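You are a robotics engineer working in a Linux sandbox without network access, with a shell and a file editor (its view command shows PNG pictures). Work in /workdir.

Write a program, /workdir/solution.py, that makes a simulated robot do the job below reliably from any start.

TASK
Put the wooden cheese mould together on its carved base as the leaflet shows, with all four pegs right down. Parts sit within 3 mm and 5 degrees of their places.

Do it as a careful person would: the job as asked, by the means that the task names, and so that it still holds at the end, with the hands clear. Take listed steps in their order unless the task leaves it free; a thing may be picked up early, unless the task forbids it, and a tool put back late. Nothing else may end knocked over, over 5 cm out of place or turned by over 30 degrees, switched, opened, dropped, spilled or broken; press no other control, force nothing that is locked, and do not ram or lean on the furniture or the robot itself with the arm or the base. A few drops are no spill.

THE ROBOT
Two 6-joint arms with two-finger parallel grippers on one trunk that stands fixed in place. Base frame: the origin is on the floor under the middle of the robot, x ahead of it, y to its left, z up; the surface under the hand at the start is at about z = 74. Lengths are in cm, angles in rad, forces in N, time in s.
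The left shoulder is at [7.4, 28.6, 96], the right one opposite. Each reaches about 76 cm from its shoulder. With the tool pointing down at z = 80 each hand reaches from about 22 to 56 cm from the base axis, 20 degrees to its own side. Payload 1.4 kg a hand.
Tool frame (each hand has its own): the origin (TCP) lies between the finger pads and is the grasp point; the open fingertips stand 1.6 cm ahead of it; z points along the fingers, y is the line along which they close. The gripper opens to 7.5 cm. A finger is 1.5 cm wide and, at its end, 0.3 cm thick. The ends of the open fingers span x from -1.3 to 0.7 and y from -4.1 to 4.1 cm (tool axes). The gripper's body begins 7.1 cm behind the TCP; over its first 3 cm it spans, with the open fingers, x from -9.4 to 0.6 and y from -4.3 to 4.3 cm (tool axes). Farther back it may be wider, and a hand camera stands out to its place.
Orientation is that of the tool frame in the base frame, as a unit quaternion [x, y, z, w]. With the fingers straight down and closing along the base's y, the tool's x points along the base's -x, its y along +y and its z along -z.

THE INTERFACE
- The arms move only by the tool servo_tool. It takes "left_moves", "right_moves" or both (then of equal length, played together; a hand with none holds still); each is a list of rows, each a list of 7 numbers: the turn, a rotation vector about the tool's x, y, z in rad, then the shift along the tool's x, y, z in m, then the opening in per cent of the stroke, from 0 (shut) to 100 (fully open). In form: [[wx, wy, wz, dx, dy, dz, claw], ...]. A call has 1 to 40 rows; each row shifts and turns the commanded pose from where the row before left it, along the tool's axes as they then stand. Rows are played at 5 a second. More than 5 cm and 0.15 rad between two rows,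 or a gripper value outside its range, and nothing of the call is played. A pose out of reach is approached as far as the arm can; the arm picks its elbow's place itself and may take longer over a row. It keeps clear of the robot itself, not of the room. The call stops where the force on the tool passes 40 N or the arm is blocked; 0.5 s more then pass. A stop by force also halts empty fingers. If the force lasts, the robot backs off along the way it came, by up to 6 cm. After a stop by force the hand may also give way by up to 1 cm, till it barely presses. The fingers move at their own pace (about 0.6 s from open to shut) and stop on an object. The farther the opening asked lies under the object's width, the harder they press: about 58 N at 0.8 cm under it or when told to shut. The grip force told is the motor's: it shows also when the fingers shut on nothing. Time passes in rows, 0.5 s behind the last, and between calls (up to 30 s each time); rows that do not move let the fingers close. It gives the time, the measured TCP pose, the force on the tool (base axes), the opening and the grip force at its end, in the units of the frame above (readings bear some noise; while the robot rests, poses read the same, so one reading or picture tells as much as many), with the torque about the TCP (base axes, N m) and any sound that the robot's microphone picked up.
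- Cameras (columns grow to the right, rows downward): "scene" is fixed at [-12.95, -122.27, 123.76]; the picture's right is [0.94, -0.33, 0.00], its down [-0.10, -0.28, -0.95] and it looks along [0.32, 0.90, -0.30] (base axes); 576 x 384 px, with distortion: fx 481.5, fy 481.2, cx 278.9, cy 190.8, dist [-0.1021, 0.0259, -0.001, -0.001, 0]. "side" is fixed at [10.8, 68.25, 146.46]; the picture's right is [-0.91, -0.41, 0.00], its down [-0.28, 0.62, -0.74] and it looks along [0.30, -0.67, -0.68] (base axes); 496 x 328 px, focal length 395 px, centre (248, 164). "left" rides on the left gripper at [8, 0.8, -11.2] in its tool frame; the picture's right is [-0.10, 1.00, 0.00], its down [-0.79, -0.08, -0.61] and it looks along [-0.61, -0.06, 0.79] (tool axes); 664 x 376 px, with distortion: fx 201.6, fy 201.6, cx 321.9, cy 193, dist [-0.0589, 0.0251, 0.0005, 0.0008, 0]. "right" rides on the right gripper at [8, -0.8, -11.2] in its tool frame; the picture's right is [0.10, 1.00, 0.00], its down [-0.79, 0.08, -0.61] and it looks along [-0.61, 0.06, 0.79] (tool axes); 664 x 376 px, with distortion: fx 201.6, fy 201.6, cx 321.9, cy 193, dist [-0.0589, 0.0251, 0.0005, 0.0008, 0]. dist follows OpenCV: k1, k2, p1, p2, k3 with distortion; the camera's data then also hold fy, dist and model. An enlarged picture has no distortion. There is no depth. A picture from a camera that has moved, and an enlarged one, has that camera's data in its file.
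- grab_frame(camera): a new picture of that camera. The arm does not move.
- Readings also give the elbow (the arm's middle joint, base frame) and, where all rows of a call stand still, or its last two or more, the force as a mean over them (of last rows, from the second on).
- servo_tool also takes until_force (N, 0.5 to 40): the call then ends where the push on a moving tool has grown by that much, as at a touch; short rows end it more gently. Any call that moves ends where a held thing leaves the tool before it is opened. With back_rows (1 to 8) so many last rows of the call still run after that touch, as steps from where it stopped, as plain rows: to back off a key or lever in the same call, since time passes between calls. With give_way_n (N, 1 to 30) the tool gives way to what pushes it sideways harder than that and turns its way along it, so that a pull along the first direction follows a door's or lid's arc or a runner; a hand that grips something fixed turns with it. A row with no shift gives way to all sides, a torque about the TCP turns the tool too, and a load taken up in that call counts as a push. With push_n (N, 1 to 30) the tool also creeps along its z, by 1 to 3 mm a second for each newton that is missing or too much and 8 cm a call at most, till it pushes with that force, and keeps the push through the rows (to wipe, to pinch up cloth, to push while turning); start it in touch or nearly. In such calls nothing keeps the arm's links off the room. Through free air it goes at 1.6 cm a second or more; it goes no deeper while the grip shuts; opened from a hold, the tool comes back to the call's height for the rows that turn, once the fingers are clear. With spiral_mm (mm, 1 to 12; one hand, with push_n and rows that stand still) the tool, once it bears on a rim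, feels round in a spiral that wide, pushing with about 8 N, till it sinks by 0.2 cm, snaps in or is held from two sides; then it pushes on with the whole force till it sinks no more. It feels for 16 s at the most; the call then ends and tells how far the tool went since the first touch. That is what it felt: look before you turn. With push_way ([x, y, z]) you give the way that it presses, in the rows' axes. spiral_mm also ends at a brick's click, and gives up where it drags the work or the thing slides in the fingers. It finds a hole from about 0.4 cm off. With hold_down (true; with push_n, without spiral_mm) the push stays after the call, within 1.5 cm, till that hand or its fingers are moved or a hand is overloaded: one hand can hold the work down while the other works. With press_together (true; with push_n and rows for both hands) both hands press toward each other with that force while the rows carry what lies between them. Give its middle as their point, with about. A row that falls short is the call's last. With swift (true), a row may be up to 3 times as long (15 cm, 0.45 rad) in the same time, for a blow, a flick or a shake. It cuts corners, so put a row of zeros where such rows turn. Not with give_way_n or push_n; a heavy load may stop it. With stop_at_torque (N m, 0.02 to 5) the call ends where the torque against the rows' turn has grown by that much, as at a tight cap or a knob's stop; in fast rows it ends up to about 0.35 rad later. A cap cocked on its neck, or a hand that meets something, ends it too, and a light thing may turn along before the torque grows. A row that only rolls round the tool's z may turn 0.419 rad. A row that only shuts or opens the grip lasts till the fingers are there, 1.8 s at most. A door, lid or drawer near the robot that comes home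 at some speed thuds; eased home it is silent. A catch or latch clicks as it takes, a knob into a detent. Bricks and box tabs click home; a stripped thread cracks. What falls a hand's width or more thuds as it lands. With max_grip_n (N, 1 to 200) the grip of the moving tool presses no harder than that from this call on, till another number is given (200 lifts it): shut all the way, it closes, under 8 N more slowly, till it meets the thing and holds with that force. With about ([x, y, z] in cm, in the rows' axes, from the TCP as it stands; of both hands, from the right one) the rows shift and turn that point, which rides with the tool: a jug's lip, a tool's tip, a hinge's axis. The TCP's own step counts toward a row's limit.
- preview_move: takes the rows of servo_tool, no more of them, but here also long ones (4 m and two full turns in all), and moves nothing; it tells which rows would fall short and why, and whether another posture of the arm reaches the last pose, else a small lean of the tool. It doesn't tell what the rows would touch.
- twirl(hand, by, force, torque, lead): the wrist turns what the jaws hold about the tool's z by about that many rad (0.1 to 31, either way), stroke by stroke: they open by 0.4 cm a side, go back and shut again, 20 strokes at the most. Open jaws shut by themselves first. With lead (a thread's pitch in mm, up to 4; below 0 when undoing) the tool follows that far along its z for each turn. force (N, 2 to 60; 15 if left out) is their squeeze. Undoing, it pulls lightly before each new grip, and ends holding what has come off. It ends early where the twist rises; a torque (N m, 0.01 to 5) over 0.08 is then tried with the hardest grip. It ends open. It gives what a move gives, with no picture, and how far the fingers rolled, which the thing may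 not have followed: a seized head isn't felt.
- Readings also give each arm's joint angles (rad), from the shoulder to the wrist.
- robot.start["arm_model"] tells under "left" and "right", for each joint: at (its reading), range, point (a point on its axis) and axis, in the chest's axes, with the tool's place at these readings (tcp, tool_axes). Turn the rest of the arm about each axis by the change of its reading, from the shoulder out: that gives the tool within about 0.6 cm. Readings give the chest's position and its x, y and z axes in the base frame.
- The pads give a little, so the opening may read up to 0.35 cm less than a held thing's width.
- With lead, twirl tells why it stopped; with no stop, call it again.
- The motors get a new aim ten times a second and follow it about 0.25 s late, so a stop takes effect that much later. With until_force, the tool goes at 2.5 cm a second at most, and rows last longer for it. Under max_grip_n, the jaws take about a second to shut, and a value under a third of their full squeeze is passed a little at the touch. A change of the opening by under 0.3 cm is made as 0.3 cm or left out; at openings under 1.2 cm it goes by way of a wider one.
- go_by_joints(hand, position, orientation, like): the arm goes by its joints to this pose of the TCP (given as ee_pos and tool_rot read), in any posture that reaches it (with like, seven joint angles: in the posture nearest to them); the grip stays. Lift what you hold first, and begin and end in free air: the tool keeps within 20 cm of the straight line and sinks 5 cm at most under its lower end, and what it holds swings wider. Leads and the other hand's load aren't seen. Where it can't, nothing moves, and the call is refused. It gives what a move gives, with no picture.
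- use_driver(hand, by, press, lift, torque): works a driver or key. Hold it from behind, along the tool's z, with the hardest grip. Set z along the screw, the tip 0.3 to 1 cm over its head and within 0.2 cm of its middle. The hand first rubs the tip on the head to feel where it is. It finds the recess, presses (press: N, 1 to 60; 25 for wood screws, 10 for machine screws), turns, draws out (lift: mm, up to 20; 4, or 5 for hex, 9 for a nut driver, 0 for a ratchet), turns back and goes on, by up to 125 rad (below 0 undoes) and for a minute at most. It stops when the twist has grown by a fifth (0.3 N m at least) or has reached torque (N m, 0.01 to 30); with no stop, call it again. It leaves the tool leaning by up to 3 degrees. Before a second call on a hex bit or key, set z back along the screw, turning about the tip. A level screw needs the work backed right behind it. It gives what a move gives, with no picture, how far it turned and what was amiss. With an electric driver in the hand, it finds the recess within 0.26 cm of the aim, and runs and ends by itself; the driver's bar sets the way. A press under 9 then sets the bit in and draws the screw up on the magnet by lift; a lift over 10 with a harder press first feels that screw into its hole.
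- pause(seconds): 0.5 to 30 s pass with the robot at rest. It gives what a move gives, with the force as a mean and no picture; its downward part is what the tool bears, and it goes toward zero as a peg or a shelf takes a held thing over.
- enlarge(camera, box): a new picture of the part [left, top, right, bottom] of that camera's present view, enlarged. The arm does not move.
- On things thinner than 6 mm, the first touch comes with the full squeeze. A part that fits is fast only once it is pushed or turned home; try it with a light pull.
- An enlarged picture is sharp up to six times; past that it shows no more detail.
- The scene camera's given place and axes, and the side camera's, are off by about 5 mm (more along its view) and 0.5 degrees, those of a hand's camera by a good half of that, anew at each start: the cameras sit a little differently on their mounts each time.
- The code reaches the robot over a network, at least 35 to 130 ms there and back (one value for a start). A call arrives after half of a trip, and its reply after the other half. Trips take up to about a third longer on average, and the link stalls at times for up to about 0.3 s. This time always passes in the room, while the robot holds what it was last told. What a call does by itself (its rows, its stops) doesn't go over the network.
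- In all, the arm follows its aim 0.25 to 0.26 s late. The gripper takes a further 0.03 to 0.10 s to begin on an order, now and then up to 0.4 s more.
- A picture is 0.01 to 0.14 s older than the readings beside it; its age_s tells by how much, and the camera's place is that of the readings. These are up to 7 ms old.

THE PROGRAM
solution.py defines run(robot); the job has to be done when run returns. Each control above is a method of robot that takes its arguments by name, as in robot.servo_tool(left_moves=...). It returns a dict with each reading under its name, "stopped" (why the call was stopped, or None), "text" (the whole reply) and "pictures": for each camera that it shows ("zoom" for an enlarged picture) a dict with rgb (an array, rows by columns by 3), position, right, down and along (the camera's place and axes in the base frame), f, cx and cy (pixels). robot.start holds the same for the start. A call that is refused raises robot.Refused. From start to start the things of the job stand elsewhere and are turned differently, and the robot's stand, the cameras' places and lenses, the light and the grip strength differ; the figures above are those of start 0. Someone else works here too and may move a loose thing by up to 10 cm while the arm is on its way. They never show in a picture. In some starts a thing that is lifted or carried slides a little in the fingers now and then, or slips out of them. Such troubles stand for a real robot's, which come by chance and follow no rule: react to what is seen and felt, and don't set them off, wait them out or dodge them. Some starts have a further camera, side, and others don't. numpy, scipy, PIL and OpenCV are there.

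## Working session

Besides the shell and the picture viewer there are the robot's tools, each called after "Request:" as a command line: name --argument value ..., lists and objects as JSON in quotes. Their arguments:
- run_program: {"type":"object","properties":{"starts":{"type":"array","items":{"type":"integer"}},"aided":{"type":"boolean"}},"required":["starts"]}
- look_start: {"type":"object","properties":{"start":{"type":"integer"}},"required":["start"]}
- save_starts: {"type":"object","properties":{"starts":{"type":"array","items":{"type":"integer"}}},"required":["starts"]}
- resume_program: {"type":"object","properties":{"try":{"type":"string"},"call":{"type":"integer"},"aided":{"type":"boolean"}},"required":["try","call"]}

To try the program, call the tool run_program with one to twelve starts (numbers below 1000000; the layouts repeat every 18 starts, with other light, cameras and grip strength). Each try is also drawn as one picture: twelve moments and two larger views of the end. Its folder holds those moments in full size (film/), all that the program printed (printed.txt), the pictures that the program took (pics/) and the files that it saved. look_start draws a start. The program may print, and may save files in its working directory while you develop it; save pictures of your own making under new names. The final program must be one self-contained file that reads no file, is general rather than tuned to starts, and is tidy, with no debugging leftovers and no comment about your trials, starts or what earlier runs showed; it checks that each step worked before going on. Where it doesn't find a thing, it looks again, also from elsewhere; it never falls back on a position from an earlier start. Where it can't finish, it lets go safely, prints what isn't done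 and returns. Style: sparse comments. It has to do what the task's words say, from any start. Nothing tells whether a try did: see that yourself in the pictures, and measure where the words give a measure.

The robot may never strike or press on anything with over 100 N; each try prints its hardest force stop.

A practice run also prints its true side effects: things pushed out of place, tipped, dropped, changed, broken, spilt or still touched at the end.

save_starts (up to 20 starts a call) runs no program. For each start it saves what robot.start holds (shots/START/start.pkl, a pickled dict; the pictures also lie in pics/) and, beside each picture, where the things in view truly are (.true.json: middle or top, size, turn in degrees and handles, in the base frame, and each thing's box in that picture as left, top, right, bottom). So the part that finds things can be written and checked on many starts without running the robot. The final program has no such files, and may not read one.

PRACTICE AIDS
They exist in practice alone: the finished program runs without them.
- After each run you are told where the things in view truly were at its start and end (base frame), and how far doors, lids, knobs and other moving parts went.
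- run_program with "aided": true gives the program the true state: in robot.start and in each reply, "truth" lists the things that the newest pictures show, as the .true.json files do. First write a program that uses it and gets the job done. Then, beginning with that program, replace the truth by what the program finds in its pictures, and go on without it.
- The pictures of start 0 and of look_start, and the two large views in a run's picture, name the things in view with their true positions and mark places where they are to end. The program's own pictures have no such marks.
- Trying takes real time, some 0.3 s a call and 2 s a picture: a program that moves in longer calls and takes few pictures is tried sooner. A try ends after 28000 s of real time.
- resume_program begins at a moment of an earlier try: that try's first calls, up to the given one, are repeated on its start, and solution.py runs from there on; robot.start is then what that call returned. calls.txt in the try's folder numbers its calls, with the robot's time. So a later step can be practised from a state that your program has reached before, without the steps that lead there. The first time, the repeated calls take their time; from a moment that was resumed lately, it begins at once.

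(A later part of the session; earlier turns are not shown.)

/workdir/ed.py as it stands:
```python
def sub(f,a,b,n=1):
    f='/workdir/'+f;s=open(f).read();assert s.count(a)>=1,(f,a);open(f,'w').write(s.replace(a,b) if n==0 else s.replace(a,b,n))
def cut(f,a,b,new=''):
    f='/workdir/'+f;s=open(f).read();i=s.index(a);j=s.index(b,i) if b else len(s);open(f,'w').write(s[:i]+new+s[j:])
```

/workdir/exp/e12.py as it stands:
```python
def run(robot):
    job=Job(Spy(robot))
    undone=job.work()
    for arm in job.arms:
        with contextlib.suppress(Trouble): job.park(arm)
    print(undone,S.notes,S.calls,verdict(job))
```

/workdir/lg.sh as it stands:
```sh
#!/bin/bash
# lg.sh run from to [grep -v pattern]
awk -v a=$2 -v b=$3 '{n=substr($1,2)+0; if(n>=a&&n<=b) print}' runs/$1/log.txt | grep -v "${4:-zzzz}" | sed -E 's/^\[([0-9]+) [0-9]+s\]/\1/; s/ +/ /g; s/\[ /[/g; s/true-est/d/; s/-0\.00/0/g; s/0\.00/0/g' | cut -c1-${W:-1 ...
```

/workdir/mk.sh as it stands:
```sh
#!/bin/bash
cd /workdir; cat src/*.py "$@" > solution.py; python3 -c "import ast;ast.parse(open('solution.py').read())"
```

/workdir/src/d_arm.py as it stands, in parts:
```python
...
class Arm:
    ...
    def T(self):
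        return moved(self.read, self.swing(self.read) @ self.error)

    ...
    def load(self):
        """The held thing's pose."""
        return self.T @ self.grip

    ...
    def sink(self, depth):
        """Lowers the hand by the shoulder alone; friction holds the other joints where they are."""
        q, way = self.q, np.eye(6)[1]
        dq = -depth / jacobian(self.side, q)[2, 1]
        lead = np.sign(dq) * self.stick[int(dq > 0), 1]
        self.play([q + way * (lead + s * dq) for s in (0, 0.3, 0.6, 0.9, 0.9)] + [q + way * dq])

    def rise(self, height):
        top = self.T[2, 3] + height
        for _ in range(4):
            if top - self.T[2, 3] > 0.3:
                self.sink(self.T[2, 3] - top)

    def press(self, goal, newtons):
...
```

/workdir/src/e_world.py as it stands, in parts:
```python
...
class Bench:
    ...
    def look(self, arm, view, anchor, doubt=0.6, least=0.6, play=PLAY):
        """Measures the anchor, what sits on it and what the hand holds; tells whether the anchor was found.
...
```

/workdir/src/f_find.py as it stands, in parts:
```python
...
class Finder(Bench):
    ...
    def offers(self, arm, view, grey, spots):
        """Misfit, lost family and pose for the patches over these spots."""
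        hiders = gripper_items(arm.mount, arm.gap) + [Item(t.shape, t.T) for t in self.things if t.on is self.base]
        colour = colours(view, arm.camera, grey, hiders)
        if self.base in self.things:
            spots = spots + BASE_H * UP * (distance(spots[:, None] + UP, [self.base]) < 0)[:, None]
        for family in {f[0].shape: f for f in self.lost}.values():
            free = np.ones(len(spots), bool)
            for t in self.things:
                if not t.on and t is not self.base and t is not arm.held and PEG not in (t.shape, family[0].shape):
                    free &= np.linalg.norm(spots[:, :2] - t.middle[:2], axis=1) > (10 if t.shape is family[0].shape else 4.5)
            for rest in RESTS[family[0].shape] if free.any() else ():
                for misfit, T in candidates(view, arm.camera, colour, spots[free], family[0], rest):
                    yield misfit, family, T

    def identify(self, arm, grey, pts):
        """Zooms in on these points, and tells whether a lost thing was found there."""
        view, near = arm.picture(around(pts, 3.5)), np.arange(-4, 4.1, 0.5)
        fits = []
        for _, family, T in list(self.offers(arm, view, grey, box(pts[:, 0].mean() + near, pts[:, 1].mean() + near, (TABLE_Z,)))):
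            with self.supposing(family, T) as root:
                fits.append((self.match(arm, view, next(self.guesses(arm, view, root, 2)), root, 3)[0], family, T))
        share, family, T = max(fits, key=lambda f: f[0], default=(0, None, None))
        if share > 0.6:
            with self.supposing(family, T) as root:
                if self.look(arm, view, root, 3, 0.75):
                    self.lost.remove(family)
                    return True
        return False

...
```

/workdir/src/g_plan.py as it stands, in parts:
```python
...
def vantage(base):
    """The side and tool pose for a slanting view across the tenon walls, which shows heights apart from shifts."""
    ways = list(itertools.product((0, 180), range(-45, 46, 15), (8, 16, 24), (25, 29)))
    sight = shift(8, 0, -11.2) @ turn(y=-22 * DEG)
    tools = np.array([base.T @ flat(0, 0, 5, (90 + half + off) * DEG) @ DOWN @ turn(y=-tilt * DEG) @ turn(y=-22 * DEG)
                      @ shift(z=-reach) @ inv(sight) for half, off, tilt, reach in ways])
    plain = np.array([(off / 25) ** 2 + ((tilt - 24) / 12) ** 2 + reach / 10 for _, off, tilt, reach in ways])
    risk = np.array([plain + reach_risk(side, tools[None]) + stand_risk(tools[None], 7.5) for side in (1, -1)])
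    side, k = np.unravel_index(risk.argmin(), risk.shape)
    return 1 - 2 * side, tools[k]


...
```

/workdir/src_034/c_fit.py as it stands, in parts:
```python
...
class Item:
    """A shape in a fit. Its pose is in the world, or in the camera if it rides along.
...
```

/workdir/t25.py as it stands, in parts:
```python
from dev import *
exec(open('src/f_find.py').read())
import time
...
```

Request:
run_program --starts '[18,19,22]' --aided true

```text
start 18: the program ran to its end; ended at 43 s after 23 calls; force stops 0; side effects: none; picture: runs/035_start18/film.png
truly, at the start (base frame, cm): carved mould base middle [41.7, -7.4, 75.0], turned 173.0 degrees; tenon wall middle [23.1, 23.0, 77.0], turned -56.0 degrees; slotted wall middle [44.5, 29.7, 77.0], turned 178.0 degrees; tenon wall middle [30.8, -44.8, 77.0], turned -21.0 degrees; slotted wall middle [33.1, -26.1, 77.0], turned -121.0 degrees; mould peg middle [21.9, -0.7, 78.0], turned -89.0 degrees; mould peg middle [22.0, -4.7, 78.0], turned -89.0 degrees; mould peg middle [22.1, -8.7, 78.0], turned -89.0 degrees; mould peg middle [22.1, -12.7, 78.0], turned -89.0 degrees; peg block middle [22.0, -6.7, 75.6], turned -89.0 degrees; leaflet middle [67.3, -5.7, 87.3], turned -92.0 degrees
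truly, at the end (base frame, cm): carved mould base middle [41.7, -7.4, 75.0], turned 173.0 degrees; tenon wall middle [23.1, 23.0, 77.0], turned -56.0 degrees; slotted wall middle [44.5, 29.7, 77.0], turned 178.0 degrees; tenon wall middle [30.8, -44.8, 77.0], turned -21.0 degrees; slotted wall middle [33.1, -26.1, 77.0], turned -121.0 degrees; mould peg middle [21.9, -0.7, 78.0], turned -89.0 degrees; mould peg middle [22.0, -4.7, 78.0], turned -89.0 degrees; mould peg middle [22.1, -8.7, 78.0], turned -89.0 degrees; mould peg middle [22.1, -12.7, 78.0], turned -89.0 degrees; peg block middle [22.0, -6.7, 75.6], turned -89.0 degrees
23 47

start 19: the program ran to its end; ended at 35 s after 23 calls; force stops 0; side effects: none; picture: runs/035_start19/film.png
truly, at the start (base frame, cm): carved mould base middle [55.3, 11.1, 75.0], turned -59.0 degrees; tenon wall middle [35.4, 30.2, 77.0], turned -74.0 degrees; slotted wall middle [54.9, 43.2, 77.0], turned -102.0 degrees; tenon wall middle [37.2, -33.4, 77.0], turned 85.0 degrees; slotted wall middle [42.6, -11.5, 77.0], turned 75.0 degrees; mould peg middle [33.3, 11.3, 78.0], turned -69.0 degrees; mould peg middle [34.7, 7.6, 78.0], turned -69.0 degrees; mould peg middle [36.2, 3.9, 78.0], turned -69.0 degrees; mould peg middle [37.6, 0.2, 78.0], turned -69.0 degrees; peg block middle [35.5, 5.8, 75.6], turned -69.0 degrees
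truly, at the end (base frame, cm): carved mould base middle [55.3, 11.1, 75.0], turned -59.0 degrees; tenon wall middle [35.4, 30.2, 77.0], turned -74.0 degrees; slotted wall middle [54.9, 43.2, 77.0], turned -102.0 degrees; tenon wall middle [37.2, -33.4, 77.0], turned 85.0 degrees; slotted wall middle [42.6, -11.5, 77.0], turned 75.0 degrees; mould peg middle [33.3, 11.3, 78.0], turned -69.0 degrees; mould peg middle [34.7, 7.6, 78.0], turned -69.0 degrees; mould peg middle [36.2, 3.9, 78.0], turned -69.0 degrees; mould peg middle [37.6, 0.2, 78.0], turned -69.0 degrees; peg block middle [35.5, 5.8, 75.6], turned -69.0 degrees
23 45

start 22: the program ran to its end; ended at 30 s after 18 calls; force stops 0; side effects: none; picture: runs/035_start22/film.png
truly, at the start (base frame, cm): carved mould base middle [58.2, 0.9, 75.0], turned -105.0 degrees; tenon wall middle [43.9, 23.8, 77.0], turned 172.0 degrees; slotted wall middle [61.8, 24.4, 77.0], turned 132.0 degrees; tenon wall middle [44.6, -36.7, 77.0], turned 102.0 degrees; slotted wall middle [51.7, -27.2, 77.0], turned -167.0 degrees; mould peg middle [41.4, 0.4, 78.0], turned -110.0 degrees; mould peg middle [40.0, -3.4, 78.0], turned -110.0 degrees; mould peg middle [38.7, -7.2, 78.0], turned -110.0 degrees; mould peg middle [37.4, -10.9, 78.0], turned -110.0 degrees; peg block middle [39.4, -5.3, 75.6], turned -110.0 degrees
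truly, at the end (base frame, cm): carved mould base middle [58.2, 0.9, 75.0], turned -105.0 degrees; tenon wall middle [43.9, 23.8, 77.0], turned 172.0 degrees; slotted wall middle [61.8, 24.4, 77.0], turned 132.0 degrees; tenon wall middle [44.6, -36.7, 77.0], turned 102.0 degrees; slotted wall middle [51.7, -27.2, 77.0], turned -167.0 degrees; mould peg middle [41.4, 0.4, 78.0], turned -110.0 degrees; mould peg middle [40.0, -3.4, 78.0], turned -110.0 degrees; mould peg middle [38.7, -7.2, 78.0], turned -110.0 degrees; mould peg middle [37.4, -10.9, 78.0], turned -110.0 degrees; peg block middle [39.4, -5.3, 75.6], turned -110.0 degrees
18 40
```

```bash
cd /workdir; for s in 18 19 22; do echo == $s; ./lg.sh 035_start$s 0 99 'peg [01n]'; done
```

```text
== 18
0 >> survey
3 cal left [7.67 0.88 -10.89]
3 >> search
4 identify [39.00 -8.00 75.45]
5 try base 0.92 [40.50 -7.50 -7.50]
5 try base 0.10 [35.00 -12.00 60]
5 look left base 0.92 [41.63 -7.45 -7.23] err [0.10] [1.14 -3.74] f 428 
5 identify [45.00 30 77.00]
6 try peg block 0.48 [45.00 29.50 -90]
6 try tenon wall 0.49 [44.50 30 82.50]
6 try slotted wall 0.97 [44.50 30 -90]
6 look left slotted wall 0.97 [44.39 29.93 -92.16] err [0.18] [1.24 -3.47] f 704 
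9 cal right [7.85 -0.78 -11.16]
9 >> search
11 look right base 0.93 [41.61 -7.07 -5.56] err [-0.11] [2.30 0.85] f 403 
11 identify [35.00 -27.00 77.00]
12 try tenon wall 0.72 [33.50 -26.00 -30]
12 try slotted wall 0.91 [33.50 -26.00 -30]
12 look right slotted wall 0.91 [33.39 -26.46 -29.27] err [0.43] [1.75 1.49] f 559 
14 >> search
16 look left base 0.93 [41.89 -7.15 -6.69] err [-0.24] [1.36 -3.93] f 561 
16 identify [22.00 -7.00 75.60]
17 try peg block 0.97 [22.00 -6.50 -90]
17 try tenon wall 0.48 [21.00 -5.50 -90]
17 look left peg block 0.97 [22.23 -6.33 -88.76] err [-0.22] [1.79 -3.91] f 598 
17 identify [23.00 24.00 77.00]
18 try tenon wall 0.97 [23.50 23.00 -60]
18 look left tenon wall 0.97 [23.09 23.39 -55.53] err [-0.12] [1.69 -3.87] f 519 
20 >> search
22 look right base 0.90 [41.51 -6.77 -5.52] err [0.07] [2.06 1.08] f 500 
22 identify [32.00 -45.00 77.00]
23 try tenon wall 0.93 [32.00 -44.50 -22.50]
23 look right tenon wall 0.93 [31.62 -44.60 -19.66] err [0.25] [2.29 1.04] f 471 
23 FOUND base [41.51 -6.77 75.00] d [0.19 -0.63 0] yaw -1
23 FOUND slotted wall [44.39 29.93 77.00] d [0.11 -0.23 0] yaw 0
23 FOUND slotted wall [33.39 -26.46 77.00] d [-0.29 0.36 0] yaw -2
23 FOUND peg block [22.23 -6.33 75.60] d [-0.23 -0.37 0] yaw -0
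23 FOUND tenon wall [23.09 23.39 77.00] d [0.01 -0.39 0] yaw -0
23 FOUND tenon wall [31.62 -44.60 77.00] d [-0.82 -0.20 0] yaw -1
== 19
0 >> survey
3 cal left [7.72 0.55 -10.93]
3 >> search
4 identify [41.00 -12.00 75.60]
5 try peg block 0.33 [41.50 -12.00 -7.50]
5 try tenon wall 0.44 [42.00 -11.00 -15.00]
5 try tenon wall lying 0.54 [42.39 -10.03 -7.50]
5 try slotted wall 0.93 [41.50 -10.50 -15.00]
5 try slotted wall lying 0.22 [42.00 -11.00 0]
5 look left slotted wall 0.93 [43.15 -11.26 -12.96] err [0.62] [0.75 -3.11] f 426 
5 identify [56.00 11.00 75.45]
6 try base 0.91 [55.50 11.50 -60]
6 look left base 0.88 [55.60 11.62 -58.12] err [0.63] [0.56 -3.24] f 452 
6 identify [36.00 5.00 75.60]
7 try peg block 0.97 [36.00 5.00 -67.50]
7 try tenon wall 0.38 [35.00 7.00 -67.50]
7 try slotted wall 0.73 [34.50 8.50 -67.50]
7 look left peg block 0.96 [36.08 6.00 -67.74] err [0.08] [0.71 -4.37] f 615 
7 identify [55.00 44.00 77.00]
8 try tenon wall 0.47 [55.50 44.00 -7.50]
8 try tenon wall lying 0.37 [56.39 48.47 -7.50]
8 try slotted wall 0.93 [55.00 44.00 -7.50]
8 try slotted wall lying 0.57 [57.28 48.40 -15.00]
8 look left slotted wall 0.93 [54.50 43.60 -10.51] err [0.40] [0 -3.71] f 509 
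8 identify [38.00 -3.00 77.00]
9 try tenon wall 0.17 [37.00 -3.00 -90]
9 identify [34.00 13.00 77.00]
10 try tenon wall 0.41 [33.00 11.00 -67.50]
13 cal right [7.46 -0.74 -11.34]
13 >> search
15 look right base 0.90 [58.44 9.86 -64.73] err [0.21] [-0.91 -0.98] f 499 
15 identify [38.00 -3.00 77.00]
16 try tenon wall 0.19 [38.00 -2.50 82.50]
16 identify [36.00 -33.00 77.00]
17 try tenon wall 0.97 [36.00 -33.50 82.50]
17 look right tenon wall 0.97 [36.12 -33.11 79.56] err [-0.02] [-0.99 -0.95] f 510 
19 >> search
21 look left base 0.95 [55.82 12.30 -58.25] err [-0.13] [0.98 -4.15] f 707 
21 identify [18.00 -9.00 77.00]
22 try tenon wall 0.33 [21.50 -8.50 -82.50]
22 try tenon wall lying 0.16 [23.00 -11.00 -90]
22 identify [35.00 31.00 77.00]
23 try tenon wall 0.96 [35.50 31.00 -75.00]
23 try tenon wall lying 0.24 [39.90 32.28 -75.00]
23 look left tenon wall 0.96 [35.12 30.73 -73.16] err [0.09] [-0.05 -3.57] f 797 
23 FOUND slotted wall [43.15 -11.26 77.00] d [-0.55 -0.24 0] yaw -2
23 FOUND base [55.82 12.30 75.00] d [-0.52 -1.20 0] yaw -1
23 FOUND peg block [36.08 6.00 75.60] d [-0.58 -0.20 0] yaw -1
23 FOUND slotted wall [54.50 43.60 77.00] d [0.40 -0.40 0] yaw -1
23 FOUND tenon wall [36.12 -33.11 77.00] d [1.08 -0.29 0] yaw 5
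23 FOUND tenon wall [35.12 30.73 77.00] d [0.28 -0.53 0] yaw -1
== 22
0 >> survey
3 cal left [8.25 0.70 -11.60]
3 >> search
4 identify [39.00 -6.00 75.60]
5 try peg block 0.97 [39.00 -6.50 75.00]
5 try tenon wall 0.23 [38.50 -5.00 82.50]
5 try tenon wall lying 0.33 [36.60 -5.72 75.00]
5 try slotted wall 0.55 [39.00 -5.00 75.00]
5 try slotted wall lying 0.39 [36.10 -6.72 75.00]
5 look left peg block 0.97 [40.72 -5.11 73.56] err [0.15] [1.80 -3.41] f 581 
5 identify [59.00 2.00 75.45]
6 try base 0.95 [59.50 2.00 75.00]
6 look left base 0.95 [59.50 1.85 77.89] err [0.15] [1.52 -3.92] f 647 
6 identify [44.00 24.00 77.00]
7 try tenon wall 0.91 [45.00 24.00 -7.50]
7 try slotted wall 0.69 [44.00 24.00 -7.50]
7 look left tenon wall 0.91 [43.86 24.05 -5.32] err [0.14] [1.41 -3.90] f 441 
7 identify [51.00 23.00 77.00]
8 try tenon wall 0.34 [55.00 23.00 -7.50]
8 try slotted wall 0.57 [51.00 23.50 -7.50]
8 identify [62.00 26.00 77.00]
9 try tenon wall 0.50 [61.50 25.50 45.00]
9 try tenon wall lying 0.26 [62.38 27.62 45.00]
9 try slotted wall 0.96 [61.50 25.50 45.00]
9 try slotted wall lying 0.37 [62.12 28.33 52.50]
9 look left slotted wall 0.96 [61.68 25.72 45.22] err [0.42] [1.64 -3.54] f 852 
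9 identify [56.00 24.00 77.00]
10 try tenon wall 0.51 [55.50 23.50 0]
10 try slotted wall 0.60 [52.00 23.00 -7.50]
10 look left slotted wall 0.66 [52.00 23.00 -7.50] err [0.42] [1.64 -3.54] f 627 FAILED 
10 identify [32.00 -10 77.00]
11 try tenon wall 0 [31.50 -6.50 -90]
11 try slotted wall 0.46 [31.00 -8.00 -90]
14 cal right [7.89 -0.53 -11.15]
14 >> search
16 look right base 0.94 [58.79 0.45 73.73] err [0.07] [2.05 -3.15] f 569 
16 identify [52.00 -28.00 77.00]
17 try tenon wall 0.52 [52.00 -28.00 -75.00]
17 try tenon wall lying 0.35 [56.47 -27.11 -82.50]
17 try slotted wall 0.97 [52.00 -27.50 -75.00]
17 try slotted wall lying 0.37 [56.47 -27.11 -82.50]
17 look right slotted wall 0.97 [51.56 -27.66 -78.27] err [0.22] [2.04 -2.54] f 846 
17 identify [44.00 -37.00 77.00]
18 try tenon wall 0.97 [44.50 -37.50 -82.50]
18 look right tenon wall 0.97 [44.31 -37.04 -79.30] err [0.24] [2.12 -2.74] f 658 
18 FOUND peg block [40.72 -5.11 75.60] d [-1.32 -0.19 0] yaw -4
18 FOUND base [58.79 0.45 75.00] d [-0.59 0.45 0] yaw 1
18 FOUND tenon wall [43.86 24.05 77.00] d [0.04 -0.25 0] yaw -3
18 FOUND slotted wall [61.68 25.72 77.00] d [0.12 -1.32 0] yaw -3
18 FOUND slotted wall [51.56 -27.66 77.00] d [0.14 0.46 0] yaw 1
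18 FOUND tenon wall [44.31 -37.04 77.00] d [0.29 0.34 0] yaw 1
```

```bash
cd /workdir && python3 - <<'E'
from ed import *
f='src/f_find.py'
sub(f,"[Item(t.shape, t.T) for t in self.things if t.on is self.base]","[Item(t.shape, t.T) for t in self.things if t is not self.base]")
sub(f,"if self.look(arm, view, root, 3, 0.75):","if self.look(arm, view, root, 3, 0.8):")
sub(f,"        if share > 0.6:\n","        if share > 0.65:\n")
E
./mk.sh exp/devlog.py exp/e12.py
```

```text
(no output)
```

Request:
run_program --starts '[20,26,29]' --aided true

```text
start 20: the program crashed; ended at 135 s after 71 calls; force stops 0; side effects: none; picture: runs/036_start20/film.png
truly, at the start (base frame, cm): carved mould base middle [57.3, 6.7, 75.0], turned 6.0 degrees; tenon wall middle [47.2, 29.8, 77.0], turned 80.0 degrees; slotted wall middle [61.6, 24.1, 77.0], turned 67.0 degrees; tenon wall middle [37.6, -24.1, 77.0], turned 103.0 degrees; slotted wall middle [51.0, -22.3, 77.0], turned 100.0 degrees; mould peg middle [36.5, 19.1, 78.0], turned -88.0 degrees; mould peg middle [36.7, 15.1, 78.0], turned -88.0 degrees; mould peg middle [36.8, 11.1, 78.0], turned -88.0 degrees; mould peg middle [36.9, 7.1, 78.0], turned -88.0 degrees; peg block middle [36.7, 13.1, 75.6], turned -88.0 degrees
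truly, at the end (base frame, cm): carved mould base middle [48.3, 1.0, 75.0], turned 54.0 degrees; tenon wall middle [47.2, 29.8, 77.0], turned 80.0 degrees; slotted wall middle [61.6, 24.1, 77.0], turned 67.0 degrees; tenon wall middle [52.9, -2.6, 78.4], turned -126.0 degrees; slotted wall middle [51.0, -22.3, 77.0], turned 100.0 degrees; mould peg middle [36.5, 19.1, 78.0], turned -88.0 degrees; mould peg middle [36.7, 15.1, 78.0], turned -88.0 degrees; mould peg middle [36.8, 11.1, 78.0], turned -88.0 degrees; mould peg middle [36.9, 7.1, 78.0], turned -88.0 degrees; peg block middle [36.7, 13.1, 75.6], turned -88.0 degrees; leaflet middle [82.4, -5.4, 87.3], turned -86.0 degrees
Traceback (most recent call last):
  File "solution.py", line 1765, in run
    undone=job.work()
  File "solution.py", line 1616, in work
    return [f'a {part.name} is not right in its place' for part in self.build()]
                                                                   ~~~~~~~~~~^^
  File "solution.py", line 1581, in build
    faults = self.inspect() if self.all(TENON, self.base) else []
             ~~~~~~~~~~~~^^
  File "solution.py", line 1666, in g
    r=f(self,*a,**k)
  File "solution.py", line 1666, in g
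    r=f(self,*a,**k)
  File "solution.py", line 1553, in inspect
    arm = self.arms[side < 0]
          ~~~~~~~~~^^^^^^^^^^
TypeError: list indices must be integers or slices, not numpy.bool

start 26: the program crashed; ended at 123 s after 69 calls; force stops 0; side effects: none; picture: runs/036_start26/film.png
truly, at the start (base frame, cm): carved mould base middle [37.5, 7.3, 75.0], turned -174.0 degrees; tenon wall middle [29.8, 34.5, 77.0], turned 104.0 degrees; slotted wall middle [23.0, 28.7, 77.0], turned -177.0 degrees; tenon wall middle [35.1, -12.0, 77.0], turned -2.0 degrees; slotted wall middle [27.0, -24.9, 77.0], turned 43.0 degrees; mould peg middle [18.8, 5.6, 78.0], turned -78.0 degrees; mould peg middle [19.6, 1.7, 78.0], turned -78.0 degrees; mould peg middle [20.5, -2.2, 78.0], turned -78.0 degrees; mould peg middle [21.4, -6.2, 78.0], turned -78.0 degrees; peg block middle [20.1, -0.3, 75.6], turned -78.0 degrees; leaflet middle [64.1, 1.9, 87.3], turned -86.0 degrees
truly, at the end (base frame, cm): carved mould base middle [37.5, 7.3, 75.0], turned -174.0 degrees; tenon wall middle [36.6, 13.1, 78.4], turned -174.0 degrees; slotted wall middle [23.0, 28.7, 77.0], turned -177.0 degrees; tenon wall middle [35.1, -12.0, 77.0], turned -2.0 degrees; slotted wall middle [27.0, -24.9, 77.0], turned 43.0 degrees; mould peg middle [18.8, 5.6, 78.0], turned -78.0 degrees; mould peg middle [19.6, 1.7, 78.0], turned -78.0 degrees; mould peg middle [20.5, -2.2, 78.0], turned -78.0 degrees; mould peg middle [21.4, -6.2, 78.0], turned -78.0 degrees; peg block middle [20.1, -0.3, 75.6], turned -78.0 degrees; leaflet middle [64.1, 1.9, 87.3], turned -86.0 degrees
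Traceback (most recent call last):
  File "solution.py", line 1765, in run
    undone=job.work()
  File "solution.py", line 1616, in work
    return [f'a {part.name} is not right in its place' for part in self.build()]
                                                                   ~~~~~~~~~~^^
  File "solution.py", line 1581, in build
    faults = self.inspect() if self.all(TENON, self.base) else []
             ~~~~~~~~~~~~^^
  File "solution.py", line 1666, in g
    r=f(self,*a,**k)
  File "solution.py", line 1666, in g
    r=f(self,*a,**k)
  File "solution.py", line 1553, in inspect
    arm = self.arms[side < 0]
          ~~~~~~~~~^^^^^^^^^^
TypeError: list indices must be integers or slices, not numpy.bool

start 29: the program crashed; ended at 120 s after 70 calls; force stops 0; side effects: none; picture: runs/036_start29/film.png
truly, at the start (base frame, cm): carved mould base middle [38.9, 9.6, 75.0], turned 169.0 degrees; tenon wall middle [25.4, 34.3, 77.0], turned 153.0 degrees; slotted wall middle [44.0, 35.3, 77.0], turned -125.0 degrees; tenon wall middle [21.1, -18.8, 77.0], turned 96.0 degrees; slotted wall middle [29.6, -15.9, 77.0], turned 170.0 degrees; mould peg middle [20.1, 15.6, 78.0], turned -88.0 degrees; mould peg middle [20.3, 11.6, 78.0], turned -88.0 degrees; mould peg middle [20.5, 7.6, 78.0], turned -88.0 degrees; mould peg middle [20.6, 3.6, 78.0], turned -88.0 degrees; peg block middle [20.4, 9.6, 75.6], turned -88.0 degrees; leaflet middle [67.1, 23.4, 87.3], turned -96.0 degrees
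truly, at the end (base frame, cm): carved mould base middle [38.9, 9.5, 75.0], turned 169.0 degrees; tenon wall middle [25.4, 34.3, 77.0], turned 153.0 degrees; slotted wall middle [44.0, 35.3, 77.0], turned -125.0 degrees; tenon wall middle [37.6, 3.8, 78.4], turned -11.0 degrees; slotted wall middle [29.6, -15.9, 77.0], turned 170.0 degrees; mould peg middle [20.1, 15.6, 78.0], turned -88.0 degrees; mould peg middle [20.3, 11.6, 78.0], turned -88.0 degrees; mould peg middle [20.5, 7.6, 78.0], turned -88.0 degrees; mould peg middle [20.6, 3.6, 78.0], turned -88.0 degrees; peg block middle [20.4, 9.6, 75.6], turned -88.0 degrees; leaflet middle [67.1, 23.4, 87.3], turned -96.0 degrees
Traceback (most recent call last):
  File "solution.py", line 1765, in run
    undone=job.work()
  File "solution.py", line 1616, in work
    return [f'a {part.name} is not right in its place' for part in self.build()]
                                                                   ~~~~~~~~~~^^
  File "solution.py", line 1581, in build
    faults = self.inspect() if self.all(TENON, self.base) else []
             ~~~~~~~~~~~~^^
  File "solution.py", line 1666, in g
    r=f(self,*a,**k)
  File "solution.py", line 1666, in g
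    r=f(self,*a,**k)
  File "solution.py", line 1553, in inspect
    arm = self.arms[side < 0]
          ~~~~~~~~~^^^^^^^^^^
TypeError: list indices must be integers or slices, not numpy.bool
```

```bash
cd /workdir && python3 - <<'E'
from ed import *
sub('src/g_plan.py',"return 1 - 2 * side, tools[k]","return (1, -1)[side], tools[k]")
E
./mk.sh exp/devlog.py exp/e12.py; W=150 ./lg.sh 036_start26 24 99 'try\|peg [01n]'
```

```text
24 look right tenon wall 0.93 [35.22 -12.49 -1.94] err [0.08] [0.99 -0.67] f 532 
24 FOUND base [37.78 7.16 75.00] d [-0.28 0.14 0] yaw 0
24 FOUND slotted wall [23.34 29.59 77.00] d [-0.34 -0.89 0] yaw 2
24 FOUND tenon wall [30.21 35.17 77.00] d [-0.41 -0.67 0] yaw 2
24 FOUND peg block [19.53 0.77 75.60] d [0.57 -1.07 0] yaw 2
24 FOUND slotted wall [27.17 -25.28 77.00] d [-0.17 0.38 0] yaw 1
24 FOUND tenon wall [35.22 -12.49 77.00] d [-0.12 0.49 0] yaw -0
24 MOVE tenon wall [30.21 35.17] seat [0 5.82] risk 0.0 left skew 0 hold [-0.06 0 5.00] tilt 5 yaw 6
25 claw 3.2 3.17
28 look left tenon wall 0.97 [29.84 34.55 -77.99] err [-0.11] [-2.14 -4.63] f 325 
29 slide miss [0.31 0.07 0.19] [0.19 -0.86 -0.03] F [-0.3, 1.0, -0.7]
30 look left tenon wall 0.96 [29.78 34.60 -77.96] err [-0.08] [-2.38 -4.60] f 318 
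31 settle True 1 [-0.11 0.06 -0.35] [0.19 0.47 -0.04]
32 slide miss [0.38 0.08 0.21] [0.20 -0.81 0.03] F [-0.4, 0.1, 0.3]
36 settle True 4 [0.07 0.08 0.17] [0.24 -0.01 -0.01]
37 claw 0 1.53
38 slide miss [0.19 0.01 0.21] [0.03 -0.42 -0.02] F [0.1, 0.1, -0.9]
38 >> put_tenon
40 look left base 0.95 [37.59 7.97 4.13] err [-0.06] [-0.97 -4.20] f 274 
40 HELD tenon 0.98 [-0.05 2.34 6.22 1.46 -0.71 1.51] d [0.02 -0.04 -0.11] grip [-0.04 0.01 4.89]
41 slide miss [0.11 -0.02 -0.13] [-0.33 0.03 -0.41] F [0.0, 0.4, -0.2]
42 look left base 0.95 [37.60 8.01 4.25] err [-0.08] [-1.03 -4.24] f 288 
42 HELD tenon 0.98 [-0.13 3.03 3.31 0.25 0.09 0.25] d [0.04 0.01 -0.01] grip [-0.03 0.01 4.89]
43 settle True 1 [-0.31 0.34 -1.02] [0.19 0.76 -0.25]
44 sink 1.32 [-0.35 0.17 -0.89] F [1.0, -0.1, 2.6]
45 press 3 moved [0 -0.01 -0.02] F [0.1, 1.2, 7.5]
46 >> gauge
47 claw 2.3 2.32
48 claw 0 1.53
49 look left base 0.92 [37.50 7.87 4.04] err [-0.12] [-1.07 -4.18] f 287 
49 HELD tenon 0.97 [-0.09 2.99 2.10 0.59 0.53 0.25] d [0.07 -0.04 -0.10] grip [-0.03 0.01 4.89]
49 look left base 0.92 [37.50 7.87 4.05] err [-0.12] [-1.08 -4.18] f 287 
49 HELD tenon 0.98 [-0.05 2.99 2.00 0.52 0.01 0.17] d [0.05 -0.05 0] grip [-0.04 0.01 4.98]
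50 sink -0.70 [0.01 -0.02 0.03] F [-0.4, -0.1, -0.2]
51 sink -0.67 [0.02 0.01 0.02] F [0.5, -0.5, 0.0]
52 sink -0.65 [0 0.01 0] F [1.4, 0.8, -0.4]
53 sink -0.65 [0.04 -0.03 0.10] F [0.3, -1.2, -0.8]
54 slide miss [0.14 0.17 0.46] [0.11 -0.31 -0.16] F [-0.3, -0.2, -0.5]
55 look left base 0.93 [37.47 7.98 4.19] err [-0.24] [-1.53 -4.52] f 286 
55 HELD tenon 0.97 [-0.13 5.63 2.01 3.35 0.27 0.01] d [-0.01 -0.01 0.09] grip [-0.04 0.01 4.98]
58 settle True 3 [-0.13 0.10 -0.25] [0.02 0.57 -0.03]
59 sink 0.50 [-0.17 0.05 -0.38] F [0.9, -0.3, 0.0]
60 slide miss [0.11 -0.18 -0.51] [-0.33 -0.04 0.25] F [-0.1, -0.5, 2.8]
61 slide miss [0.31 -0.41 -0.10] [-0.77 -0.53 0.22] F [-0.5, 0.3, 0.3]
63 look left base 0.93 [37.38 7.81 4.00] err [-0.29] [-1.47 -4.49] f 286 
63 HELD tenon 0.99 [-0.24 5.86 1.42 4.97 0.44 -0.10] d [0 -0.04 0.09] grip [-0.04 0.01 4.98]
64 slide miss [0.22 -0.05 0.05] [-0.59 -0.34 -0.32] F [-0.5, 0.0, 0.4]
65 press 4 moved [-0.01 0.02 -0.04] F [-1.1, -0.1, 5.4]
67 look left base 0.94 [37.39 7.82 4.25] err [-0.23] [-1.54 -4.54] f 288 
67 HELD tenon 0.98 [-0.26 5.86 1.29 0.63 0.19 -0.03] d [0.05 -0.07 0.11] grip [-0.04 0.01 4.98]
67 >> let_go
68 claw 3.2 3.22
69 slide miss [0.13 -0.07 0.25] [-0.16 -0.38 0.12] F [-0.4, -0.4, -0.8]
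69 >> inspect
```

Request:
run_program --starts '[26]' --aided true

```text
start 26: the program crashed; ended at 111 s after 65 calls; force stops 0; side effects: none; picture: runs/037_start26/film.png
truly, at the start (base frame, cm): carved mould base middle [37.5, 7.3, 75.0], turned -174.0 degrees; tenon wall middle [29.8, 34.5, 77.0], turned 104.0 degrees; slotted wall middle [23.0, 28.7, 77.0], turned -177.0 degrees; tenon wall middle [35.1, -12.0, 77.0], turned -2.0 degrees; slotted wall middle [27.0, -24.9, 77.0], turned 43.0 degrees; mould peg middle [18.8, 5.6, 78.0], turned -78.0 degrees; mould peg middle [19.6, 1.7, 78.0], turned -78.0 degrees; mould peg middle [20.5, -2.2, 78.0], turned -78.0 degrees; mould peg middle [21.4, -6.2, 78.0], turned -78.0 degrees; peg block middle [20.1, -0.3, 75.6], turned -78.0 degrees; leaflet middle [64.1, 1.9, 87.3], turned -86.0 degrees
truly, at the end (base frame, cm): carved mould base middle [37.5, 7.3, 75.0], turned -174.0 degrees; tenon wall middle [29.8, 34.5, 77.0], turned 104.0 degrees; slotted wall middle [23.0, 28.7, 77.0], turned -177.0 degrees; tenon wall middle [38.1, 1.5, 78.4], turned 6.0 degrees; slotted wall middle [27.0, -24.9, 77.0], turned 43.0 degrees; mould peg middle [18.8, 5.6, 78.0], turned -78.0 degrees; mould peg middle [19.6, 1.7, 78.0], turned -78.0 degrees; mould peg middle [20.5, -2.2, 78.0], turned -78.0 degrees; mould peg middle [21.4, -6.2, 78.0], turned -78.0 degrees; peg block middle [20.1, -0.3, 75.6], turned -78.0 degrees; leaflet middle [64.1, 1.9, 87.3], turned -86.0 degrees
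Traceback (most recent call last):
  File "solution.py", line 1765, in run
    undone=job.work()
  File "solution.py", line 1616, in work
    return [f'a {part.name} is not right in its place' for part in self.build()]
                                                                   ~~~~~~~~~~^^
  File "solution.py", line 1581, in build
    faults = self.inspect() if self.all(TENON, self.base) else []
             ~~~~~~~~~~~~^^
  File "solution.py", line 1666, in g
    r=f(self,*a,**k)
  File "solution.py", line 1666, in g
    r=f(self,*a,**k)
  File "solution.py", line 1555, in inspect
    self.look(arm, self.see(arm, self.base, 2.2), self.base, play=ASKEW)
    ~~~~~~~~~^^^^^^^^^^^^^^^^^^^^^^^^^^^^^^^^^^^^^^^^^^^^^^^^^^^^^^^^^^^
  File "solution.py", line 1665, in g
    if before: before(self,*a,**k)
               ~~~~~~^^^^^^^^^^^^^
  File "solution.py", line 1685, in before_look
    S.ident=0;S.last=None;keep(self,('look',arm.name,self.things.index(anchor),a,k))
                          ~~~~^^^^^^^^^^^^^^^^^^^^^^^^^^^^^^^^^^^^^^^^^^^^^^^^^^^^^^
  File "solution.py", line 1683, in keep
    def keep(job,tag): pickle.dump((tag,dump(job)),STATES);STATES.flush()
                       ~~~~~~~~~~~^^^^^^^^^^^^^^^^^^^^^^^^
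_pickle.PicklingError: Can't pickle <class '<run_path>.Shape'>: import of module '<run_path>' failed
```

```bash
cd /workdir && python3 - <<'E'
from ed import *
sub('exp/devlog.py',"self.things.index(anchor),a,k))","self.things.index(anchor),a,'play' in k))")
import pickle,numpy as np
np.set_printoptions(precision=2,suppress=True,linewidth=200)
def states(f):
    F=open(f,'rb')
    while 1:
        try: yield pickle.load(F)
        except Exception: return
for tag,st in states('runs/036_start26/states.pkl'):
    if st['calls'] in (40,46,55,63): print(tag[0],st['calls'],st['arms'][0]['stick']*57.3,st['arms'][0]['q']*57.3)
E
grep -h "sink -" runs/03[3-7]_*/log.txt | sed -E 's/.*sink (-[0-9.]+) \[ *(-?[0-9.]+) +(-?[0-9.]+) +(-?[0-9.]+)\].*/\1 \4/' | awk '{b=int(-$1*2)/2; n[b]++; s[b]+=$2; if($2<0.15)z[b]++} END{for(b in n) print b,n[b],s[b]/n[b],z[b]/n[b]}' | sort -n; echo; grep -h "sink [0-9]" runs/03[3-7]_*/log.txt | sed -E 's/.*sink ([0-9.]+) \[ *(-?[0-9.]+) +(-?[0-9.]+) +(-?[0-9.]+)\].*/\1 \4/' | awk '{b=int($1*2)/2; n[b]++; s[b]+=$2; if($2>-0.1)z[b]++} END{for(b in n) print b,n[b],s[b]/n[b],z[b]/n[b]}' | sort -n; grep -h "sink" runs/036_start2[09]/log.txt runs/037*/log.txt
```

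```text
look 40 [[0.7  1.17 1.15 0.81 0.72 0.77]
 [0.7  1.15 1.15 0.8  0.85 0.85]] [-30.79  34.74  88.41  57.51   5.43  36.33]
gauge 46 [[0.7  1.17 1.15 0.93 0.72 0.77]
 [0.7  1.32 1.15 0.8  0.85 0.85]] [-29.59  37.96  93.22  49.69   4.08  33.93]
look 55 [[0.7  1.17 1.15 0.93 0.72 0.77]
 [0.7  1.32 1.15 0.8  0.85 0.85]] [-27.7   36.87  95.1   50.88   6.59  31.91]
look 63 [[0.7  1.69 1.15 0.93 0.72 0.77]
 [0.71 1.32 1.15 0.88 0.97 0.85]] [-28.49  38.16  94.52  51.22   7.78  32.39]
0 9 0.153333 0.777778
0.5 50 0.3872 0.34
1 41 0.821707 0.0243902
1.5 1 1.7 0
3.5 2 3.325 0
4.5 1 4.65 0
5 1 5.2 0
6 1 5.88 0

0 30 -0.217 0.233333
0.5 75 -0.454667 0.08
1 96 -0.740625 0.0104167
2 2 -1.12 0
2.5 16 -0.499375 0.75
[51 108s]    sink 0.96 [-0.12 -0.07 -0.54] F [-1.2, -0.6, 0.3]
[57 116s]    sink -0.70 [0.13 0.07 0.51] F [-0.7, -0.6, -1.1]
[62 123s]    sink 0.54 [-0.10 -0.07 -0.28] F [-2.8, -0.5, -1.4]
[46 86s]    sink 0.93 [-0.18 -0.12 -0.64] F [-1.3, -2.2, -1.5]
[52 94s]    sink -0.70 [-0.02  0.04  0.06] F [-0.5, -0.7, 0.3]
[53 96s]    sink -0.64 [-0.03  0.02  0.04] F [-0.7, -1.3, -0.1]
[54 98s]    sink -0.60 [0.01 0.02 0.03] F [0.9, -0.4, -0.1]
[55 100s]    sink -0.57 [0.00 0.02 0.03] F [0.5, 1.6, -0.5]
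[60 107s]    sink 0.50 [-0.08 -0.12 -0.48] F [0.1, -0.2, 0.1]
[38 66s]    sink 0.98 [-0.13 -0.14 -0.56] F [-0.1, 0.1, 2.1]
[44 74s]    sink -0.70 [0.04 0.09 0.25] F [1.5, 1.5, -2.2]
[45 75s]    sink -0.44 [-0.03  0.02  0.02] F [1.2, 2.0, -0.3]
[46 77s]    sink -0.42 [-0.01  0.01  0.01] F [2.1, 0.5, 0.2]
[47 79s]    sink -0.41 [-0.01  0.00  0.01] F [1.3, 2.0, -0.6]
[52 85s]    sink 0.45 [-0.13 -0.08 -0.45] F [0.2, 0.2, 0.5]
```

```bash
cd /workdir && python3 - <<'E'
from ed import *
sub('src/d_arm.py',"""        for _ in range(4):
            if top - self.T[2, 3] > 0.3:
                self.sink(self.T[2, 3] - top)
""","""        for more in (0.4, 0.9, 1.5, 2.2):
            if top - self.T[2, 3] > 0.3:
                self.sink(self.T[2, 3] - top - more)
""")
E
./mk.sh exp/devlog.py exp/e12.py
```

```text
(no output)
```

Request:
run_program --starts '[26]' --aided true

```text
start 26: the program crashed; ended at 2404 s after 1092 calls; force stops 0; side effects: none; picture: runs/038_start26/film.png
truly, at the start (base frame, cm): carved mould base middle [37.5, 7.3, 75.0], turned -174.0 degrees; tenon wall middle [29.8, 34.5, 77.0], turned 104.0 degrees; slotted wall middle [23.0, 28.7, 77.0], turned -177.0 degrees; tenon wall middle [35.1, -12.0, 77.0], turned -2.0 degrees; slotted wall middle [27.0, -24.9, 77.0], turned 43.0 degrees; mould peg middle [18.8, 5.6, 78.0], turned -78.0 degrees; mould peg middle [19.6, 1.7, 78.0], turned -78.0 degrees; mould peg middle [20.5, -2.2, 78.0], turned -78.0 degrees; mould peg middle [21.4, -6.2, 78.0], turned -78.0 degrees; peg block middle [20.1, -0.3, 75.6], turned -78.0 degrees; leaflet middle [64.1, 1.9, 87.3], turned -86.0 degrees
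truly, at the end (base frame, cm): carved mould base middle [36.4, 6.6, 75.0], turned -171.0 degrees; tenon wall middle [47.9, 17.7, 78.2], turned 63.0 degrees; slotted wall middle [40.2, 15.2, 79.0], turned 62.0 degrees; tenon wall middle [37.7, 23.1, 77.8], turned -117.0 degrees; slotted wall middle [45.4, 25.7, 77.1], turned 63.0 degrees; mould peg middle [41.0, 29.7, 78.2], turned 168.0 degrees; mould peg middle [34.6, 16.9, 80.1], turned 20.0 degrees; mould peg middle [20.5, -2.2, 78.0], turned -78.0 degrees; mould peg middle [27.2, 42.4, 74.7], turned -67.0 degrees
Starting over from what is there: the base is not where it was
Starting over from what is there: not found: base
Starting over from what is there: not found: base
Starting over from what is there: not found: base
Starting over from what is there: not found: base, peg
Starting over from what is there: not found: base, peg
Starting over from what is there: not found: base, peg
Starting over from what is there: not found: base, peg
Starting over from what is there: not found: base, peg
Starting over from what is there: not found: base, peg
Traceback (most recent call last):
  File "solution.py", line 1768, in run
    print(undone,S.notes,S.calls,verdict(job))
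                                 ~~~~~~~^^^^^
  File "solution.py", line 1758, in verdict
    for t in job.robot.grab_frame(camera=c).get('truth') or []: tr[(t['name'],tuple(t['centre']))]=t
             ^^^^^^^^^
AttributeError: 'Job' object has no attribute 'robot'
```

```bash
cd /workdir; grep -nE "MOVE|MEND|TROUBLE|faults|STOP|SHORT|back_off|TEXT" runs/038_start26/log.txt | sed -E 's/ +/ /g' | cut -c1-170 | head -50
```

```text
46:[24 39s] MOVE tenon wall [ 34.02 -11.26] seat [ 0.00 -5.82] risk 0.0 right skew 0 hold [-0.06 0.00 5.00] tilt 5 yaw 6
93:[63 109s] faults ['t0.0']
94:[63 109s] MOVE tenon wall [30.20 35.13] seat [0.00 5.82] risk 0.0 left skew 0 hold [-0.06 0.00 5.00] tilt 5 yaw 4
151:[105 177s] faults ['t0.2', 't0.2']
152:[105 177s] MOVE slotted wall [23.33 29.52] seat [5.80 0.00] risk 0.0 left skew 0 hold [-0.06 0.00 5.00] tilt 5 yaw -86
253:[160 250s] faults ['t0.3', 's0.0', 't0.6']
254:[160 250s] MOVE slotted wall [ 27.15 -25.16] seat [-5.80 0.00] risk 0.0 right skew 0 hold [-0.06 0.00 5.00] tilt 5 yaw 95
328:[196 325s] faults ['t0.4', 's0.7', 't0.2', 's0.2']
329:[196 325s] MOVE peg [18.44 6.64] seat [-7.20 -5.82] risk 1.6 left skew 0 hold [-0.00 0.00 7.05] tilt 0 yaw 4
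418:[235 392s] faults ['t0.3', 's1.3', 't0.4', 'p0.5', 's0.6']
419:[235 392s] MEND slotted wall [5.80 0.00] 1.28
466:[250 415s] faults ['t0.3', 's1.1', 't0.4', 'p0.6', 's0.8']
467:[250 415s] MEND slotted wall [5.80 0.00] 1.13
528:[271 443s] faults ['t0.2', 's1.0', 't0.3', 'p0.5', 's0.9']
529:[271 443s] MOVE peg [20.23 2.93] seat [ 7.20 -5.82] risk 0.1 left skew 0 hold [-0.00 0.00 7.05] tilt 0 yaw -145
629:[315 516s] faults ['t0.3', 's1.1', 't0.4', 'p0.6', 'p-0.0', 's0.9']
630:[315 516s] MOVE peg [21.79 -4.89] seat [7.20 5.82] risk 0.1 left skew 0 hold [-0.00 0.00 7.05] tilt 0 yaw -130
834:[407 649s] TROUBLE the base is not where it was
835:[407 649s] >> back_off
837:[409 655s] >> back_off
939:[485 805s] TROUBLE not found: base
940:[485 805s] >> back_off
941:[486 809s] >> back_off
1024:[555 981s] TROUBLE not found: base
1025:[555 981s] >> back_off
1026:[556 984s] >> back_off
1046:[571 1018s] STOPPED stopped in row 6 (left hand): the held thing left the tool; the commanded pose is now the measured one | t: 1017.7 left_ee_pos: [26.93, 37.55, 98
1047:[571 1018s] TROUBLE a peg slipped out of the left hand
1108:[623 1168s] TROUBLE not found: base
1109:[623 1168s] >> back_off
1111:[625 1172s] >> back_off
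1226:[702 1368s] TROUBLE not found: base, peg
1227:[702 1368s] >> back_off
1228:[703 1372s] >> back_off
1261:[724 1426s] SHORT ['right hand out of reach, approached as far as the arm can: row 13 (row 13: joint 4 at its end (1 is at the shoulder); short by 1.2 cm and 0.035 r
1262:[725 1427s] TROUBLE the right arm fell short
1355:[783 1568s] TROUBLE not found: base, peg
1356:[783 1568s] >> back_off
1357:[784 1572s] >> back_off
1477:[860 1777s] TROUBLE not found: base, peg
1478:[860 1777s] >> back_off
1479:[861 1780s] >> back_off
1595:[937 1985s] TROUBLE not found: base, peg
1596:[937 1985s] >> back_off
1597:[938 1989s] >> back_off
1705:[1013 2188s] TROUBLE not found: base, peg
1706:[1013 2188s] >> back_off
1707:[1014 2192s] >> back_off
1821:[1089 2393s] TROUBLE not found: base, peg
1822:[1089 2393s] >> back_off
```

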